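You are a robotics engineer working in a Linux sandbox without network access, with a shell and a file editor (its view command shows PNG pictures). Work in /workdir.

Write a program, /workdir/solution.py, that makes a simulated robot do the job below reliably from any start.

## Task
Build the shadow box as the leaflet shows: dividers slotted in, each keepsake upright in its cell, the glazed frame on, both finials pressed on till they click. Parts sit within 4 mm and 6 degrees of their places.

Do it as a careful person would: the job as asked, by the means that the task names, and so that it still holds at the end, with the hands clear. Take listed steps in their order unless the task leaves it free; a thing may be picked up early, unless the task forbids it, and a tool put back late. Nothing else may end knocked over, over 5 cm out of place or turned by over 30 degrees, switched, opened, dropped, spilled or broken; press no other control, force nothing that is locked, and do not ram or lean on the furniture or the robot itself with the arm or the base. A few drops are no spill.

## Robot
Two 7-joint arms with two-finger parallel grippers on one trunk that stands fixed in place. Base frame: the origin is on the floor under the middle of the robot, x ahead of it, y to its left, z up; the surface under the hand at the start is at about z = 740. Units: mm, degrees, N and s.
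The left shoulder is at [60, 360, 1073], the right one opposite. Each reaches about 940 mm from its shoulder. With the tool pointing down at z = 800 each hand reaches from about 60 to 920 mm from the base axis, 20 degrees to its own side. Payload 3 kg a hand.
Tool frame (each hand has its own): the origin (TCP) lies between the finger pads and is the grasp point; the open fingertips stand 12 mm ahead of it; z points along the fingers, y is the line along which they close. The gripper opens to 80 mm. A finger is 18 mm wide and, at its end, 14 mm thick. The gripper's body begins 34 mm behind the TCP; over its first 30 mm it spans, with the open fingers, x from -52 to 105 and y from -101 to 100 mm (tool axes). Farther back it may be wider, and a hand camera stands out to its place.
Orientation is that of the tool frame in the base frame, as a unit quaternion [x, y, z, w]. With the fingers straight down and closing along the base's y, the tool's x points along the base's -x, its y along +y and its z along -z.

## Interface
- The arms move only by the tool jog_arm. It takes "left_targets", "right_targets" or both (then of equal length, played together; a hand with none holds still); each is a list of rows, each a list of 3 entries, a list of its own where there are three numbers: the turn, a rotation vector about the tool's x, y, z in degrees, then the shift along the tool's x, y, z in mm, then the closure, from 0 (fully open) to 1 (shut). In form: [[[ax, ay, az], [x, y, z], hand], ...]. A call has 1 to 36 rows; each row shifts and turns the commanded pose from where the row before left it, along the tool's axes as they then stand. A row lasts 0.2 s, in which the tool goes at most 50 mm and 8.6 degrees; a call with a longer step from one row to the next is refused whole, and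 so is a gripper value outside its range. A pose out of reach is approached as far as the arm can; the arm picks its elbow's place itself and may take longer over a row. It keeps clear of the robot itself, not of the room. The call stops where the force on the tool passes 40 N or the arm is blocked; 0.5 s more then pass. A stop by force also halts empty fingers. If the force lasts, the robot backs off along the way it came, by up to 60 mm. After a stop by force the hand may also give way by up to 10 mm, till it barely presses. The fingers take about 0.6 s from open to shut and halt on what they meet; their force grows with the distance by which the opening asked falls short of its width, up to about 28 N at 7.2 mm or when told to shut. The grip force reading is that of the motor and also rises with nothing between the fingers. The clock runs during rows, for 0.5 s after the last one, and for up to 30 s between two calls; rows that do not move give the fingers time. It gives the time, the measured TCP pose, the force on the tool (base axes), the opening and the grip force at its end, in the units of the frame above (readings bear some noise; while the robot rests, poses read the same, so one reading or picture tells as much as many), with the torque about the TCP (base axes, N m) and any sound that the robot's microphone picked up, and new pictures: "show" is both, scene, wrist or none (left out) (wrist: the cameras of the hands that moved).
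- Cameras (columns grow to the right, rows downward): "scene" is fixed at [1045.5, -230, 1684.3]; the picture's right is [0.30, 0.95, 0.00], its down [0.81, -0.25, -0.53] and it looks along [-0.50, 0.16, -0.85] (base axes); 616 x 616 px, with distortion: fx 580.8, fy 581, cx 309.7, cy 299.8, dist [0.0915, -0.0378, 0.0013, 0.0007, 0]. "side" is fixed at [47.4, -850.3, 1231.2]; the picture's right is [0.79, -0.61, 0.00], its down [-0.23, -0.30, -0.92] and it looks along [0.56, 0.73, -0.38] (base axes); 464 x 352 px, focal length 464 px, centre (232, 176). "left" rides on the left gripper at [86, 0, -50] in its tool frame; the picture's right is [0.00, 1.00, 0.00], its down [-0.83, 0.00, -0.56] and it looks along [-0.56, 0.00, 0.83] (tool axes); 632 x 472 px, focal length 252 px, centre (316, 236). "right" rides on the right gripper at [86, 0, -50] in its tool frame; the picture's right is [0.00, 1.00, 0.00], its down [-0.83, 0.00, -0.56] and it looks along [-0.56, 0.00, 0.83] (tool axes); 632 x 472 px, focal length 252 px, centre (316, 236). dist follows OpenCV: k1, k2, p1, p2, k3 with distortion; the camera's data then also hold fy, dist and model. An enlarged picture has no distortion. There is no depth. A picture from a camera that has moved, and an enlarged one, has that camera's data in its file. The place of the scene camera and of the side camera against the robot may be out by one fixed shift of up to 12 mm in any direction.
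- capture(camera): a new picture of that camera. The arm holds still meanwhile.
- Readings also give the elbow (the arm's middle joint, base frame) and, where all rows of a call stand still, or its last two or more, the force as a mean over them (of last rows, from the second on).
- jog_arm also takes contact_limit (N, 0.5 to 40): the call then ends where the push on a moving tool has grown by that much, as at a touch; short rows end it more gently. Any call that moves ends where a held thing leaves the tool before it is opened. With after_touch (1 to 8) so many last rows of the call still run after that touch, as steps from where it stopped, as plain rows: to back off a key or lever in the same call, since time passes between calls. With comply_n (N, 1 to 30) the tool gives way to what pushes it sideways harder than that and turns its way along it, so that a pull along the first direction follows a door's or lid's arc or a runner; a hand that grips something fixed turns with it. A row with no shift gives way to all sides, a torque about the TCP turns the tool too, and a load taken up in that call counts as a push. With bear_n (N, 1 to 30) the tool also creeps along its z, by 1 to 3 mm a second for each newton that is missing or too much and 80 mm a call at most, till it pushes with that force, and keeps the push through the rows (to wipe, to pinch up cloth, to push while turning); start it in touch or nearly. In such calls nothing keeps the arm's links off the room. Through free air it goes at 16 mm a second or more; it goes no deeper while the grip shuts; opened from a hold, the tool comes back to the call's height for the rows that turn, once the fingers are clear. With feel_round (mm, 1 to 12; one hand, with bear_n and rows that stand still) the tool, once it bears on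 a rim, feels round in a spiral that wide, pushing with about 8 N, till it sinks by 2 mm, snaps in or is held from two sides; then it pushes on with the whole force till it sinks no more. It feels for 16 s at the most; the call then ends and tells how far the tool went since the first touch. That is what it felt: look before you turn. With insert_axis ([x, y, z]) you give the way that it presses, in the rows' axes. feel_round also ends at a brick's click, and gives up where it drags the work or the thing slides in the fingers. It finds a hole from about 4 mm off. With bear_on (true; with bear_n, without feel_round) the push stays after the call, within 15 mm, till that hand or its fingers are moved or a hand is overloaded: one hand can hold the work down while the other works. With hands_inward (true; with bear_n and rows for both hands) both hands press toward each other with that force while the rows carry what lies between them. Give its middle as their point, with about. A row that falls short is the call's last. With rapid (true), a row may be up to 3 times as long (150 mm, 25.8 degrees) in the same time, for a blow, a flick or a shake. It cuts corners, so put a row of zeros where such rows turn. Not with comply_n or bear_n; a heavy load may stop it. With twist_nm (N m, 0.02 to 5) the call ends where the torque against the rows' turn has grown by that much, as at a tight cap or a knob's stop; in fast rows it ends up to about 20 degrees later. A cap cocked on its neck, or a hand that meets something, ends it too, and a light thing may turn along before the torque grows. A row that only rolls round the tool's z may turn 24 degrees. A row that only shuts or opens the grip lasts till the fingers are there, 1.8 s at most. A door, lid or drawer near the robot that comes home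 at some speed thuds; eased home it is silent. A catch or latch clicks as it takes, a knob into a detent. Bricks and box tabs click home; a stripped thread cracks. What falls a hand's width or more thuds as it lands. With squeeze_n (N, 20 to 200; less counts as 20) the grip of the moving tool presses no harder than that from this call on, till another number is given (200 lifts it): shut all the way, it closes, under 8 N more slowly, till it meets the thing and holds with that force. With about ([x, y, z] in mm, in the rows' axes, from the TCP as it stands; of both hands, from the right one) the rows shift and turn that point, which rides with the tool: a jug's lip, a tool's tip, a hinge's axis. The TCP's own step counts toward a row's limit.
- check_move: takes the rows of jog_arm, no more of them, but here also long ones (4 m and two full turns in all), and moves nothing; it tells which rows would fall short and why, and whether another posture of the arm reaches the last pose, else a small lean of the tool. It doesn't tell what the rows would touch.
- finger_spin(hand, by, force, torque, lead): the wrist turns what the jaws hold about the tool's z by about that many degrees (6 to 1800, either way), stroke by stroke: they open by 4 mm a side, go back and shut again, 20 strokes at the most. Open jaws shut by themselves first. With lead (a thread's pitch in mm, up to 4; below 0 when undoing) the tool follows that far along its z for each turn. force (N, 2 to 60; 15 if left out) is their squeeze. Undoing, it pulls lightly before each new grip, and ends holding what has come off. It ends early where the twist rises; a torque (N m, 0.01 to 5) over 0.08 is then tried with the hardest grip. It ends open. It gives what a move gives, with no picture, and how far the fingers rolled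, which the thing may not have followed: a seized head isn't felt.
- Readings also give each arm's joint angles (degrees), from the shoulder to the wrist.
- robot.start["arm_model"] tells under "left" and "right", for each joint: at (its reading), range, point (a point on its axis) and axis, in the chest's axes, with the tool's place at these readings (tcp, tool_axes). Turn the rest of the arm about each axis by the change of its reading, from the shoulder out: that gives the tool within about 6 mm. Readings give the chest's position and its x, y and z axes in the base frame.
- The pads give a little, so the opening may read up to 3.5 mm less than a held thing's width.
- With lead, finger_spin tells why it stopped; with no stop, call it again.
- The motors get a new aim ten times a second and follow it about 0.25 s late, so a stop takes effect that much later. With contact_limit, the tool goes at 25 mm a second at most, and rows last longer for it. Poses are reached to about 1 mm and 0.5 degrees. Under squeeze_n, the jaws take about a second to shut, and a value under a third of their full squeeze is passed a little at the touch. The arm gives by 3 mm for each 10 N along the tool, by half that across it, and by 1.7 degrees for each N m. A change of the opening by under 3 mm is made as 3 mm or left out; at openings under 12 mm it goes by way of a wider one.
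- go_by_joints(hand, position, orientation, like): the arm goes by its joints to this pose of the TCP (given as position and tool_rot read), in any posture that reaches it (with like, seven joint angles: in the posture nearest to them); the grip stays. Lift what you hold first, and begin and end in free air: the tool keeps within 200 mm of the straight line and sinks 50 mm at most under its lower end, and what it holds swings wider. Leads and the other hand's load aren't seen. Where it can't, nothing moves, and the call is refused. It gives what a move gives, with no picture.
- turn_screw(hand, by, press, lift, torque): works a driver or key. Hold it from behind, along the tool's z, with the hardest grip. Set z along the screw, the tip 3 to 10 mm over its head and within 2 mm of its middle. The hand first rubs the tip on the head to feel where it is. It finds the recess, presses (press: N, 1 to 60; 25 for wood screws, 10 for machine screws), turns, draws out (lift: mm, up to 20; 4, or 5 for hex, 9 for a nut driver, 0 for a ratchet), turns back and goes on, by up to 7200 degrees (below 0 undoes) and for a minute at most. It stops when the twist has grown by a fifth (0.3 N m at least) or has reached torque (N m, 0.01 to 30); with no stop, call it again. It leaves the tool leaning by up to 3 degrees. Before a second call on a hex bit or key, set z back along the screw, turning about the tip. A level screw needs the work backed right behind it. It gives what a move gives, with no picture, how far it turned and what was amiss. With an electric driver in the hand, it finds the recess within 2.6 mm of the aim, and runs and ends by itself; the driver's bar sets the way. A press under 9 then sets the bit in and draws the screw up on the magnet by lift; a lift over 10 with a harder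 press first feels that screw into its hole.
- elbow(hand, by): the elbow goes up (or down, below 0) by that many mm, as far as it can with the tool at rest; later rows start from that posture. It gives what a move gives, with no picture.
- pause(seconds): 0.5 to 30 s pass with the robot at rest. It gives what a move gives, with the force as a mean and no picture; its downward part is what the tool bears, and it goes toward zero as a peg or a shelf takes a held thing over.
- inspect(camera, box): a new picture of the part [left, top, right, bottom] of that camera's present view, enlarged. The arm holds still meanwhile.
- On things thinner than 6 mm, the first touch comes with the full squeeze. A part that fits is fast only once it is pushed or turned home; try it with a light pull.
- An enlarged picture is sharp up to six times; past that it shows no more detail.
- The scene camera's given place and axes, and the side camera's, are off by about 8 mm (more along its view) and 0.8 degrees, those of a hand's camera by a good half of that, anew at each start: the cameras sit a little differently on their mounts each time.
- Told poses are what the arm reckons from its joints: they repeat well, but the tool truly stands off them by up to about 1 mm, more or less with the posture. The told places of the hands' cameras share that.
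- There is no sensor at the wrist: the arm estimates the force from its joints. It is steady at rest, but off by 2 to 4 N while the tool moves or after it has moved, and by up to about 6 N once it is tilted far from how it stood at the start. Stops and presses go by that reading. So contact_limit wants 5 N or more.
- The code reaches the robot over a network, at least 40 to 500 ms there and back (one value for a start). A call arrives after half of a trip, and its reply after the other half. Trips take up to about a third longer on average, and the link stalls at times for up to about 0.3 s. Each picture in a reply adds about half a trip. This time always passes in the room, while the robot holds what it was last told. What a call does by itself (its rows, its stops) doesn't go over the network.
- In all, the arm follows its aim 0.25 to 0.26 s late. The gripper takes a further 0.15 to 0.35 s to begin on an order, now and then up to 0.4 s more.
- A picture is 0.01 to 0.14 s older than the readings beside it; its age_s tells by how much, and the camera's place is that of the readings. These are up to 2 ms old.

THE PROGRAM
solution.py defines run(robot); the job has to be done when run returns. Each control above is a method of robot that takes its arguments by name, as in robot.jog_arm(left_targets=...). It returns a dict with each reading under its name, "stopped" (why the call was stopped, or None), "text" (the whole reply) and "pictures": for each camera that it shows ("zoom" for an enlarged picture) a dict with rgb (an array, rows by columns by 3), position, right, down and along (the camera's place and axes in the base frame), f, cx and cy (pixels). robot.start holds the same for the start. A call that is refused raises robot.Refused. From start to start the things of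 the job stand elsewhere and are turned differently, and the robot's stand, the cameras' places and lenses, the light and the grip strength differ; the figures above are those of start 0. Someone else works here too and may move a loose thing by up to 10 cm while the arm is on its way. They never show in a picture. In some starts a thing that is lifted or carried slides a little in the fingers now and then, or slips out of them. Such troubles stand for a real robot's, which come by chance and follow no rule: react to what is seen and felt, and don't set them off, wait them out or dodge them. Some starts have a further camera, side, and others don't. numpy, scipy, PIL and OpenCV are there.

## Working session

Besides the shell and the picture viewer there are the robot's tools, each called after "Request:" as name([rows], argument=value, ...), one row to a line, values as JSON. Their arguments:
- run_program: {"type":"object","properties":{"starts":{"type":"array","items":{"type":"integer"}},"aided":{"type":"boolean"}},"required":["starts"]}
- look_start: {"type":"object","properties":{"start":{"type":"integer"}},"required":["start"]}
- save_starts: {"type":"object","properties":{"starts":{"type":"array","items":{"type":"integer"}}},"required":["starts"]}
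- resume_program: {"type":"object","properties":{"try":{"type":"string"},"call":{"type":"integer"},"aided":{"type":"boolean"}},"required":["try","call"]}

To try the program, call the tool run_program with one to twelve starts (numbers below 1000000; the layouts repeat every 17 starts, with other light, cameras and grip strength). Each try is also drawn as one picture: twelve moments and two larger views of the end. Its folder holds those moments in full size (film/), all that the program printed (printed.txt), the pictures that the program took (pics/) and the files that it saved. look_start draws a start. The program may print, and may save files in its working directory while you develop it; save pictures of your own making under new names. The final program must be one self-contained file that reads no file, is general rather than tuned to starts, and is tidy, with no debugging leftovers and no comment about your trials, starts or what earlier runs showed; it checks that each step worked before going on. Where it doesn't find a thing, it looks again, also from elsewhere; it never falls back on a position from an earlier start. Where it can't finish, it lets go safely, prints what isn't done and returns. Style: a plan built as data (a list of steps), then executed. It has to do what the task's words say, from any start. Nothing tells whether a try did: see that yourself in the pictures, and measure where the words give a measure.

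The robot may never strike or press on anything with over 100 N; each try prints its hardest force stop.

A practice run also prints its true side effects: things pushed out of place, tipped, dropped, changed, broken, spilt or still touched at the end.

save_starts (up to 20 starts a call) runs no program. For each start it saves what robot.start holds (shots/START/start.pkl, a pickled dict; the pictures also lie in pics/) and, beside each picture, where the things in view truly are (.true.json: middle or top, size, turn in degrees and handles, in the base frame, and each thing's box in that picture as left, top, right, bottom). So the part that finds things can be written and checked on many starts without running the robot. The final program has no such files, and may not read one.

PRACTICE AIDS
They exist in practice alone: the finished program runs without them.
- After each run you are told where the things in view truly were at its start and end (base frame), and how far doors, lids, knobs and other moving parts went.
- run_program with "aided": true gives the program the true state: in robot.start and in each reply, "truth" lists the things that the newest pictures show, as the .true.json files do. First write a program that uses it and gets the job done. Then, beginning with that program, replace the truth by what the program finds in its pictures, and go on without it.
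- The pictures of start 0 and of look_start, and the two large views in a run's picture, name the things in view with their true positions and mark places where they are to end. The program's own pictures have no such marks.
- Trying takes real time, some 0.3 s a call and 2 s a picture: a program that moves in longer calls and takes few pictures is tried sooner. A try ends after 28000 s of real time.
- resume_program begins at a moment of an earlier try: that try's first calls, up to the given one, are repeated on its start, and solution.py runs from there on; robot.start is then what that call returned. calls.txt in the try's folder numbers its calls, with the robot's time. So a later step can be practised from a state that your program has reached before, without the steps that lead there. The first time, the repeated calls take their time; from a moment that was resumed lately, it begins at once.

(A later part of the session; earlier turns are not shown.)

```bash
cd /workdir && ls && wc -l src/* && cat src/p0* src/p1* src/p2*
```

```text
dev
pics
runs
shots
solution.py
src
start0
truth_all.txt
view
   15 src/p0_head.py
   83 src/p1_geometry.py
  200 src/p2_things.py
  179 src/p3_vision.py
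  104 src/p4_round.py
   72 src/p5_search.py
  119 src/p6_arm.py
  203 src/p7_scene.py
  269 src/p8_looking.py
  295 src/p9_build.py
 1539 total
"""Build the shadow box: dividers, keepsakes, glazed frame, finials.

The hand cameras are calibrated on the empty case, every part is found by laying a model of
its shape and colour on the pictures, and each step of PLAN is checked before the next begins.
Units: mm, degrees, N.
"""
import itertools
import math
from dataclasses import dataclass

import cv2
import numpy as np
from scipy.ndimage import gaussian_filter, uniform_filter1d
from scipy.optimize import minimize

# ---------------------------------------------------------------- geometry

X, Y, Z = np.eye(3)
SIDES = np.array([-1, 1])
CIRCLE = np.array([(math.cos(a), math.sin(a), 0) for a in np.radians(np.arange(0, 360, 15))])
SPHERE = np.vstack([np.roll(CIRCLE, k, axis=1) for k in range(3)])


def unit(vector):
    return np.asarray(vector, float) / max(np.linalg.norm(vector), 1e-9)


def turn(vector):
    """The rotation matrix of a rotation vector in degrees."""
    return cv2.Rodrigues(np.radians(np.asarray(vector, float)))[0]


def angle_between(a, b):
    return math.degrees(math.acos(np.clip(unit(a) @ unit(b), -1, 1)))


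def heading(vector):
    return math.degrees(math.atan2(vector[1], vector[0]))


def swing(a, b):
    """The rotation vector that takes direction a to direction b by the shortest way."""
    axis = np.cross(a, b)
    return (unit(axis) if np.linalg.norm(axis) > 1e-9 else X) * angle_between(a, b)


def wrapped(angle, middle=0.0, period=360.0):
    return (angle - middle + period / 2) % period - period / 2 + middle


def corners(xs, ys, zs):
    return np.array(list(itertools.product(xs, ys, zs)), float)


class Pose:
    """A rigid placement. Calling it maps points, `@` chains two of them."""

    def __init__(self, p=(0, 0, 0), R=np.eye(3)):
        self.p, self.R = np.array(p, float), R

    @classmethod
    def level(cls, x, y, z, yaw):
        return cls((x, y, z), turn(Z * yaw))

    def __call__(self, points):
        return np.asarray(points, float) @ self.R.T + self.p

    def __matmul__(self, other):
        return Pose(self(other.p), self.R @ other.R)

    @property
    def inverse(self):
        return Pose(-self.p @ self.R, self.R.T)

    @property
    def yaw(self):
        return heading(self.R[:, 0])

    @property
    def tilt(self):
        return angle_between(self.R[:, 2], Z)

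    def shifted(self, shift):
        return Pose(self.p + shift, self.R)

    def at_height(self, z):
        return Pose((*self.p[:2], z), self.R)

    def nudged(self, change):
        """Shifted (first three numbers) and turned (last three) in its own axes."""
        return self @ Pose(change[:3], turn(change[3:]))


def pointing_down(yaw=0.0, lean=0.0):
    """Tool axes with the fingers down; with lean they point ahead, away from the camera's side."""
    return turn(Z * yaw) @ turn(Y * -lean) @ np.diag([-1.0, 1.0, -1.0])


# ---------------------------------------------------------------- the things

TABLE_Z, MAT_Z, RACK_Z = 740.0, 748.0, 753.0
FINGERTIP = 12.0    # ahead of the TCP


@dataclass(frozen=True)
class Paint:
    """A colour: hue, chroma and log2 brightness against the surroundings, each with its spread."""

    hue: tuple
    chroma: tuple
    light: tuple

    def misfit(self, colours):
        along, across, light = np.moveaxis(colours @ turn(Z * self.hue[0]), -1, 0)
        return (((along - self.chroma[0]) / self.chroma[1]) ** 2 + (across / self.width) ** 2
                + ((light - self.light[0]) / self.light[1]) ** 2)

    @property
    def width(self):
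        return 0.02 + max(self.chroma) * math.radians(self.hue[1])

    def match(self, colours):
        return ramp(self.misfit(colours), 12, 4)

    def density(self, colours):
        return (1 + self.misfit(colours) / 10) ** -6.5 / (15 * self.width * self.chroma[1] * self.light[1])


GREEN = Paint((134, 6), (0.43, 0.11), (-0.4, 0.5))
BLUE = Paint((223, 5), (0.52, 0.12), (0.1, 0.5))
PURPLE = Paint((272, 4), (0.46, 0.1), (0.15, 0.45))
PINK = Paint((347, 7), (0.44, 0.11), (0.4, 0.5))
ORANGE = Paint((22, 2), (0.72, 0.07), (0.6, 0.45))
RED = Paint((2, 3), (0.63, 0.07), (-0.2, 0.6))
TAN = Paint((28, 2), (0.45, 0.07), (0.3, 0.5))
BROWN = Paint((25, 4), (0.35, 0.09), (-0.4, 0.4))
GOLD = Paint((38, 3), (0.70, 0.09), (0.0, 0.7))
EGG = Paint((198, 5), (0.21, 0.04), (0.7, 0.45))
WHITE = Paint((20, 10), (0.08, 0.04), (0.85, 0.25))
CREAM = Paint((27, 8), (0.14, 0.04), (0.3, 0.45))
SILVER = Paint((25, 15), (0.05, 0.08), (-0.4, 0.4))
BLACK = Paint((0, 15), (0.02, 0.05), (-1.7, 0.45))
TEAL = Paint((181, 5), (0.44, 0.09), (-0.1, 0.6))
YELLOW = Paint((39, 2), (0.72, 0.06), (0.1, 0.6))
GILT = Paint((38, 2), (0.61, 0.06), (0.2, 0.6))
GREY = Paint((30, 45), (-0.04, 0.09), (0.0, 0.7))
DARK = Paint((0, 45), (0.04, 0.1), (-1.8, 0.45))


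@dataclass(frozen=True)
class Grip:
    """A way to hold a thing: the tool's pose in the thing's axes, and the opening that it reads."""

    pose: Pose
    width: float
    cost: float


@dataclass(eq=False)
class Round:
    """A kind of thing turned about its upright axis; its origin is the middle of its foot."""

    name: str
    hold: tuple         # height of the fingertips, and the opening there, when held from above
    waist: tuple        # height and opening at the part by which it is held when it lies
    marks: list         # (paint, radius, height) of discs that tell it from afar
    layers: list        # (paint, outline as (radius, height) pairs) of convex layers, lowest first

    def __post_init__(self):
        self.rings = [np.vstack([CIRCLE * r + Z * z for r, z in outline]) for _, outline in self.layers]
        self.layer_heights = np.array([ring[:, 2].mean() for ring in self.rings])
        self.points, self.solids = np.vstack(self.rings), []
        self.height, self.foot = self.points[:, 2].max(), self.layers[0][1][0][0]
        self.middle = Z * self.height / 2
        self.radius = np.linalg.norm(self.points - self.middle, axis=1).max()
        self.turns = [Pose.level(0, 0, 0, yaw) for yaw in range(0, 360, 18)]
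        self.grips = [self.grip(self.hold[0] + 3 + abs(lean) / 12, self.hold[1], lean, 3, abs(lean) / 3)
                      for lean in sorted(range(-40, 41, 8), key=abs)]
        self.turning_grips = [self.grip(*self.waist, side * lean, 6, 0)
                              for lean in range(30, 180, 8) for side in SIDES]

    @staticmethod
    def grip(height, width, lean, depth, cost):
        R = pointing_down(0, lean)
        return Grip(Pose(Z * height - R[:, 2] * (FINGERTIP - depth), R), width, cost)

    def lying(self, middle, axis):
        """The pose that puts its middle there and its upright axis along `axis`."""
        R = turn(Z * heading(axis)) @ turn(Y * angle_between(axis, Z))
        return Pose(middle - R @ self.middle, R)


@dataclass(eq=False)
class Box:
    """A kind of rectangular thing; its origin is the middle of its underside, x its long way."""

    name: str
    paint: Paint
    tint: tuple             # weights of red, green and blue by which it stands out
    outside: tuple          # half length, half width and the two heights of the edges that show
    inside: tuple = None    # the same for its hollow
    studs: tuple = ()       # tops of what sticks out of it
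    grips: tuple = ()

    def __post_init__(self):
        self.half, self.height = np.array(self.outside[:2]), self.outside[3]
        self.middle = Z * self.height / 2
        self.turns = [Pose(), Pose.level(0, 0, 0, 180)]
        (x, y), heights = self.half, (0, self.height)
        self.hull = corners(x * SIDES, y * SIDES, heights)
        self.solids = [self.hull]
        if self.inside:
            self.solids = [corners(side * np.array(xs), side * np.array(ys), heights) for side in SIDES
                           for xs, ys in (((-x, x), (self.inside[1], y)), ((self.inside[0], x), (-y, y)))]
        rims = [np.linspace(a, b, math.ceil(np.linalg.norm(a - b) / 1.5) + 1)
                for solid in self.solids for a, b in solid[1::2][[[0, 1], [1, 3], [3, 2], [2, 0]]]]
        self.points = np.vstack([*rims, *(CIRCLE * 3 + stud for stud in self.studs), self.hull])


DIVIDER_GRIPS = sorted((Grip(Pose((x, 0, 25), pointing_down(yaw, lean)), 3.5, abs(x) / 6 + abs(lean) / 2)
                        for x in (0, 16, -16, 56, -56) for yaw in (0, 180) for lean in (0, 10, -10, 20, -20)),
                       key=lambda grip: grip.cost)
FRAME_GRIPS = [Grip(Pose((x, y, 16.8), pointing_down(yaw + flip)), 15.6, cost)
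               for x, y, yaw, cost in ((0, 91, 0, 0), (103, 0, 90, 12)) for flip in (0, 180)]
RING = np.array([0, 105.5, 4])

MAT = Box('mat', GREY, (-1, 0, 1), (420, 170, 8, 8))
RACK = Box('rack', BROWN, (1, 0, -1), (65, 70, 0, 16))
CASE = Box('case', DARK, (-0.33, -0.33, -0.33), (108.6, 96.65, 0.5, 34), (96.7, 84.8, 6.7, 33.8),
           studs=((-103, 0, 53), (103, 0, 53), RING))
FRAME = Box('glazed frame', GILT, (0.5, 0.5, -1), (110.7, 98.7, 11.6, 11.6), (95, 83, 11.6, 11.6), grips=FRAME_GRIPS)
LONG_DIVIDER = Box('long divider', TEAL, (-1, 0.5, 0.5), (100, 2, 0, 27), grips=DIVIDER_GRIPS)
SHORT_DIVIDER = Box('short divider', YELLOW, (0.3, 0.7, -1), (88, 2, 0, 27), grips=DIVIDER_GRIPS)

BOTTLE = Round('ink bottle', (17.5, 13.5), (7, 26), [(GREEN, 12, 12)],
               [(GREEN, [(13.3, 0), (13.5, 13.5), (7, 17)]), (GREEN, [(7.3, 17), (7, 25)])])
WATCH = Round('watch face', (5, 34.8), (5, 34.8), [(WHITE, 16, 11)],
              [(SILVER, [(17.8, 0), (18, 9), (17, 11)]), (WHITE, [(16.3, 11)])])
REEL = Round('cotton reel', (18, 26.8), (12.5, 26.8), [(RED, 13, 4), (TAN, 13, 25)],
             [(TAN, [(14, 0), (14, 3)]), (RED, [(12.7, 3), (12.7, 22)]), (TAN, [(14, 22), (14, 25)])])
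THIMBLE = Round('thimble', (10, 17.8), (9, 19), [(BLUE, 10, 10)], [(BLUE, [(10.5, 0), (9, 16), (5, 22)])])
ROSE = Round('rose', (9, 32.2), (9, 32.2), [(PINK, 15, 12)], [(PINK, [(13, 1), (17, 10), (16, 14), (10, 17.5)])])
TOADSTOOL = Round('toadstool', (11, 31.2), (14, 31.2), [(ORANGE, 15, 17)],
                  [(CREAM, [(13, 0), (11.5, 3)]), (CREAM, [(7, 3), (7, 11)]),
                   (ORANGE, [(7, 11), (15.5, 12), (16.5, 16), (13, 22.5), (6, 26)])])
NEST = Round('nest', (15, 14.6), (8, 36.6), [(EGG, 7, 19), (BROWN, 18, 10)],
             [(BROWN, [(15, 0), (19, 5), (18.5, 12.5)]), (EGG, [(8, 14), (8, 20), (4, 24)])])
KNOB = Round('china knob', (11, 28.5), (13.5, 28.5), [(PURPLE, 14, 15)],
             [(GOLD, [(11, 0), (11, 2), (6, 3)]), (GOLD, [(6, 3), (6, 9)]),
              (PURPLE, [(6, 9), (15, 10), (15, 17.5), (8, 22), (4, 23)])])
COG = Round('cog', (6, 14.8), (2, 35.6), [(GOLD, 16, 5)],
            [(GOLD, [(17.5, 0), (17.5, 4)]), (GOLD, [(7.5, 4), (7.5, 12)]), (GOLD, [(4, 12)])])
FINIAL = Round('finial', (3.5, 14), (5, 14), [(BLACK, 7.5, 7)],
               [(BLACK, [(7.5, 0), (7.5, 8), (6, 13), (2, 17)])])


# ---------------------------------------------------------------- the plan


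@dataclass(frozen=True)
class Step:
    """One step of the leaflet. The place is in the case's axes: x from peg to peg, y to the ring."""

    action: str
    kind: object
    x: float
    y: float
    z: float
    yaw: float = 0

    @property
    def place(self):
        return Pose.level(self.x, self.y, self.z, self.yaw)

    def __str__(self):
        return f'{self.kind.name} at ({self.x}, {self.y}) in the case'


PLAN = [
    Step('slot_in', LONG_DIVIDER, 0, 29, 6),
    Step('slot_in', LONG_DIVIDER, 0, -29, 6),
    Step('slot_in', SHORT_DIVIDER, 33, 0, 6, 90),
    Step('slot_in', SHORT_DIVIDER, -33, 0, 6, 90),
    Step('stand_in', BOTTLE, 66, 58, 6),
    Step('stand_in', WATCH, 0, 58, 6),
    Step('stand_in', REEL, -66, 58, 6),
    Step('stand_in', THIMBLE, 66, 0, 6),
    Step('stand_in', ROSE, 0, 0, 6),
    Step('stand_in', TOADSTOOL, -66, 0, 6),
    Step('stand_in', NEST, 66, -58, 6),
    Step('stand_in', KNOB, 0, -58, 6),
    Step('stand_in', COG, -66, -58, 6),
    Step('lay_on', FRAME, 0, 0, 34),
    Step('press_on', FINIAL, 103, 0, 46.5),
    Step('press_on', FINIAL, -103, 0, 46.5),
]
```

```bash
cd /workdir && cat src/p6* src/p7*
```

```text
# ---------------------------------------------------------------- the arms

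SHOULDER = np.array([60.0, 360.0, 0.0])     # the left one, from the chest
OPEN = 80.0


class Setback(Exception):
    """A step went wrong in a way that another attempt may mend."""


@dataclass
class Load:
    """What a hand holds: the thing, its pose in the tool's axes, and the tool and opening when taken."""

    thing: object
    pose: Pose
    origin: Pose
    opening: float


class Arm:
    """One arm: where it is aimed, what it reads, what it holds and how its camera sits."""

    def __init__(self, robot, name):
        self.robot, self.name = robot, name
        self.side = 1 if name == 'left' else -1
        self.shoulder = robot.start['chest position'] + SHOULDER * (1, self.side, 1)
        self.mount, self.white_balance = Pose(), np.ones(3, np.float32)
        self.load, self.clicks = None, 0
        self.read(robot.start)
        self.aim, self.width = self.measured, OPEN
        self.first_view = View(robot.start['pictures'][name], self)
        self.lens = self.measured.inverse @ self.first_view.told

    def read(self, reply):
        *axis, cosine = reply[f'{self.name}_tool_rot']
        angle = 2 * math.degrees(math.atan2(np.linalg.norm(axis), cosine))
        self.measured = Pose(reply[f'{self.name}_position'], turn(unit(axis) * angle))
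        self.opening = reply[f'{self.name}_gripper_width']
        self.elbow = np.array(reply[f'{self.name}_elbow'])
        self.clicks += any(sound in str(reply.get('heard')) for sound in ('snap', 'click'))
        return reply

    def holds(self):
        return self.load is not None and self.opening > max(self.load.opening - 3, self.load.opening / 2)

    def load_hulls(self):
        """The convex parts of what it holds, in the base frame."""
        if not self.load:
            return []
        kind = self.load.thing.kind
        return [(self.measured @ self.load.pose)(part) for part in kind.solids or [kind.points]]

    def attitude(self, pose):
        """The swing of the fingers from straight down, and the hand's yaw within its wrist's range."""
        tip = swing(-Z, pose.R[:, 2])
        yaw = Pose(R=turn(-tip) @ pose.R @ pointing_down()).yaw
        return np.array([*tip, wrapped(yaw, -80 * self.side)])

    def wrist(self, pose):
        """Where the wrist is, from the shoulder, when the elbow is up."""
        fingers = pose.R[:, 2]
        flange = pose.p - 207 * fingers - self.shoulder
        return flange - 88 * unit(flange - fingers * (flange @ fingers))

    def reaches(self, pose):
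        """Whether the pose lies well within the arm's reach."""
        return 228 < np.linalg.norm(self.wrist(pose)) < 708 and abs(self.attitude(pose)[3] + 80 * self.side) < 150

    def raise_elbow(self):
        """An elbow that has swung out sideways is brought back up, away from walls."""
        sideways = unit(np.cross(Z, self.wrist(self.measured)))
        if (self.elbow - self.shoulder) @ sideways * self.side > 70:
            self.read(self.robot.elbow(hand=self.name, by=150))

    def rows(self, way, pace=45.0, spin=8.0):
        """Rows that lead from the present aim through these poses."""
        rows, last = [], self.aim
        for goal in way:
            start, first, change = last, self.attitude(last), self.attitude(goal) - self.attitude(last)
            count = math.ceil(max(np.linalg.norm(goal.p - start.p) / pace, np.linalg.norm(change) / spin, 0.01))
            for share in np.arange(1, count + 1) / count:
                *tip, yaw = first + change * share
                pose = Pose(start.p + (goal.p - start.p) * share, turn(tip) @ pointing_down(yaw))
                step, last = last.inverse @ pose, pose
                rows.append([np.degrees(cv2.Rodrigues(step.R)[0].ravel()).tolist(), step.p.tolist(),
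                             1 - float(self.width) / OPEN])
        return rows

    def can_follow(self, way):
        reply = self.robot.check_move(**{f'{self.name}_targets': self.rows(way, 400, 45)})
        return f'{self.name} hand would fall short' not in reply

    def move(self, *way, pace=45.0, spin=8.0, rest=0, **options):
        """Go through these poses and stay for `rest` rows; gives the reply. A stop ends the move."""
        rows = self.rows([*way, *way[-1:] * rest], pace, spin)
        for first in range(0, len(rows), 36):
            reply = self.read(self.robot.jog_arm(**{f'{self.name}_targets': rows[first:first + 36]}, **options))
            if reply['stopped']:
                break
        self.aim = self.measured if reply['stopped'] or options.keys() & {'bear_n', 'comply_n'} else way[-1]
        return reply

    def grip(self, width):
        self.width = width
        self.move(self.aim, rest=2)

    def look(self, points=None):
        """A view from the hand's camera, enlarged to these points if any are given."""
        if points is None:
            return View(self.robot.capture(camera=self.name)['pictures'][self.name], self)
        whole = self.first_view.size
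        pixels = np.clip(self.first_view.project(points, self.measured @ self.lens @ self.mount), 0, whole)
        size = whole * np.clip((np.ptp(pixels, axis=0) / whole).max(), 1 / 6, 1)
        low = np.clip((pixels.min(0) + pixels.max(0) - size) / 2, 0, whole - size)
        box = [int(edge) for edge in (*low, *(low + size))]
        return View(self.robot.inspect(camera=self.name, box=box)['pictures']['zoom'], self)


# ---------------------------------------------------------------- what stands where


@dataclass(eq=False)
class Thing:
    kind: object
    pose: Pose = None       # None while its whereabouts are unknown
    place: Pose = None      # in the case's axes, once it is built in
    seen_by: Arm = None
    clicked: bool = False

    @property
    def middle(self):
        return self.pose(self.kind.middle)


BODY = np.array([((-26, -101, -110), (26, 101, -36)), ((-52, -45, -110), (0, 45, -43)),
                 ((0, -45, -110), (98, 45, -50)), ((-55, -55, -260), (55, 55, -110))], float)


def hand_outline(opening):
    """The corners of the fingertips, palm, camera and wrist, in tool axes."""
    tips = corners(9 * SIDES, np.outer(SIDES, (opening / 2, opening / 2 + 13.6)).ravel(), (FINGERTIP,))
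    return np.vstack([tips, *(corners(*box.T) for box in BODY)])


def hand_distance(opening, points):
    """The least distance of the hand from these points in tool axes; below zero if one lies in it."""
    x, y, z = np.abs(points[:, 0]), np.abs(points[:, 1]) - opening / 2, points[:, 2]
    thickness = 13.6 + 0.62 * np.clip(-3.5 - z, 0, 40)
    fingers = np.stack([x - 9, np.maximum(-y, y - thickness), z - FINGERTIP], 1)
    beyond = np.vstack([fingers[None], np.maximum(BODY[:, None, 0] - points, points - BODY[:, None, 1])])
    outside = np.sqrt((np.maximum(beyond, 0) ** 2).sum(2))
    return np.where(outside > 0, outside, beyond.max(2)).min(initial=50.0)


class Scene:
    """The mat and the things on and round it, as far as they have been seen."""

    def __init__(self):
        self.mat = None
        self.case, self.rack = Thing(CASE), Thing(RACK)
        self.parts = [Thing(step.kind) for step in PLAN]
        self.frame = next(part for part in self.parts if part.kind is FRAME)

    @property
    def landmark(self):
        """What tells where the case is: the frame, once that is on."""
        return self.frame if self.frame.place else self.case

    def known(self, but=None):
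        return [t for t in (self.case, self.rack, *self.parts) if t.pose is not None and t is not but]

    def obstacles(self, but=None):
        return np.vstack([np.zeros((0, 3)), *(thing.pose(thing.kind.points) for thing in self.known(but))])

    def hiding(self, thing, eye):
        """The walls and bars that stand between the eye and the thing."""
        hulls = []
        for other in self.known(thing):
            middle, seen_from = other.pose.inverse([thing.middle, eye])
            for solid in other.kind.solids:
                nearest = np.clip(middle, solid.min(0), solid.max(0))
                if (seen_from - nearest) @ (nearest - middle) > 0:
                    hulls.append(other.pose(solid))
        return hulls

    def update(self, thing, pose):
        """Note a thing's pose; the landmark takes the case and all that is built into it along."""
        thing.pose = pose
        if thing is self.landmark:
            self.case.pose = pose @ (thing.place or Pose()).inverse
            for part in self.parts:
                if part.place:
                    part.pose = self.case.pose @ part.place

    def ground(self, points):
        on_mat = (np.abs(self.mat.inverse(points)[..., :2]) < MAT.half + 1).all(-1)
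        return np.where(on_mat, MAT_Z, TABLE_Z)

    def rest_height(self, kind, pose):
        """The height at which a box of this kind rests, if nothing is amiss, where this pose is."""
        if self.case.pose and (np.abs(self.case.pose.inverse(pose.p)[:2]) < CASE.half).all():
            return MAT_Z + next((step.z for step in PLAN if step.kind is kind), 0)
        return RACK_Z if kind.grips is DIVIDER_GRIPS else MAT_Z

    def astride(self, kind, pose):
        """The pose of a round thing that stands here with its foot over the mat's edge; else None."""
        spot = self.mat.inverse(pose.p)
        beyond = np.abs(spot[:2]) - MAT.half
        if not 0.5 < beyond.max() < kind.foot - 1:
            return None
        outward = self.mat.R[:, beyond.argmax()] * np.sign(spot[beyond.argmax()])
        sine = MAT.height / (1.08 * beyond.max() + kind.foot)
        axis = outward * sine + Z * math.sqrt(1 - sine ** 2)
        return kind.lying(pose.at_height(TABLE_Z + kind.foot * sine).p + axis * kind.height / 2, axis)

    def room(self, tool, opening, obstacles):
        """How far the hand stays from the obstacles, the table, the leaflet and the table's ends."""
        outline = tool(hand_outline(opening))
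        left, near, up = self.mat.inverse(outline).T
        leaflet = np.where(np.abs(left) < 250, MAT.half[1] + 8 + 0.55 * up + near, np.inf)
        least = min((outline[:, 2] - self.ground(outline)).min(), leaflet.min(), 580 - np.abs(left).max())
        if least < 0:
            return least
        points = tool.inverse(obstacles)
        close = (np.abs(points) < (17, 70, 20)).all(1) | (points[:, 2] < -20)
        return min(least, hand_distance(opening, points[close]))

    def free_spots(self, thing, near):
        """A few roomy spots on the mat, the nearer to a point the better."""
        grid = corners(range(-380, 381, 20), range(-90, 131, 20), (MAT.height,))
        spots = self.mat(grid)
        gaps = np.array([np.linalg.norm(self.obstacles(thing)[:, :2] - spot[:2], axis=1).min() for spot in spots])
        for other in self.known(thing):
            if other.kind.solids:
                gaps[(np.abs(other.pose.inverse(spots)[:, :2]) < other.kind.half).all(1)] = 0
        merit = np.where(gaps > 32, np.minimum(gaps, 70) - 0.2 * np.linalg.norm(spots - near, axis=1), -np.inf)
        chosen = []
        while len(chosen) < 4 and np.isfinite(merit.max()):
            chosen.append(spots[merit.argmax()])
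            merit[np.linalg.norm(spots - chosen[-1], axis=1) < 60] = -np.inf
        return chosen


# ---------------------------------------------------------------- choosing grips


@dataclass
class Transfer:
    """A way to take a thing and set it down elsewhere."""

    cost: float
    arm: Arm
    grip: Grip
    opening: float      # on the way to the thing
    approach: Pose      # of the tool, with the fingertips just clear of the thing
    pick: Pose          # of the tool
    put: Pose           # of the tool
    drop: float         # how far the thing falls because the fingers can't follow it down


class Planner:
    """Weighs the grips of one thing against the arms' reach and the room for the hand."""

    RELEASE = 4.0   # by how much the fingers open to let go

    def __init__(self, scene, thing):
        self.scene, self.thing, self.obstacles = scene, thing, scene.obstacles(thing)

    @staticmethod
    def strain(arm, tool):
        """The cost of an awkward pose; infinite if it is out of reach or deep in the other arm's half."""
        if tool.R[2, 2] > -0.5 or tool.p[1] * arm.side < -260 or not arm.reaches(tool):
            return np.inf
        *tip, yaw = arm.attitude(tool)
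        return np.linalg.norm(tip) / 12 + abs(yaw) / 50 + max(0, -tool.p[1] * arm.side) / 50

    def approach(self, pick):
        back = -pick.R[:, 2]
        over = ((self.thing.pose(self.thing.kind.points) - pick.p) @ back).max() + FINGERTIP + 8
        return pick.shifted(back * over)

    def picks(self, arm, grip):
        kind = self.thing.kind
        if hand_distance(grip.width + 4, grip.pose.inverse(kind.points)) < 0:
            return
        for symmetry in kind.turns:
            tool = self.thing.pose @ symmetry @ grip.pose
            strain = self.strain(arm, tool)
            for spare in (15, 10, 5) if strain < np.inf else ():
                room = self.scene.room(tool, grip.width + spare, self.obstacles)
                if room > 0.5:
                    yield strain + 2 * max(0, 4 - room) + (15 - spare), tool, grip.width + spare
                    break

    def puts(self, arm, grip, goals, drops):
        for cost, goal in goals:
            tool = goal @ grip.pose
            strain = self.strain(arm, tool)
            for drop in drops if strain < np.inf else ():
                room = self.scene.room(tool.shifted(Z * drop), grip.width + self.RELEASE, self.obstacles)
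                if room > -0.5 and all(self.scene.room(tool.shifted(Z * (drop + up)), grip.width, self.obstacles) > 1
                                       for up in (0, 8, 16)):
                    yield cost + strain + 2 * drop + 2 * max(0, 2 - room), tool.shifted(Z * drop), drop
                    break

    def best(self, arms, grips, goals, drops=(0,)):
        """The cheapest transfer to one of the goals, given as (cost, pose), that an arm can follow."""
        found = []
        for grip, arm in itertools.product(grips, arms):
            if len(found) > 20 and grip.cost > min(transfer.cost for transfer in found):
                break
            picks = sorted(self.picks(arm, grip), key=lambda pick: pick[0])[:3]
            puts = sorted(self.puts(arm, grip, goals, drops), key=lambda put: put[0])[:3] if picks else []
            for (first, pick, opening), (second, put, drop) in itertools.product(picks, puts):
                roll = abs(arm.attitude(put)[3] - arm.attitude(pick)[3])
                cost = grip.cost + first + second + roll / 100 + 2 * (arm is not self.thing.seen_by)
                found.append(Transfer(cost, arm, grip, opening, self.approach(pick), pick, put, drop))
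        found.sort(key=lambda transfer: transfer.cost)
        return found
```

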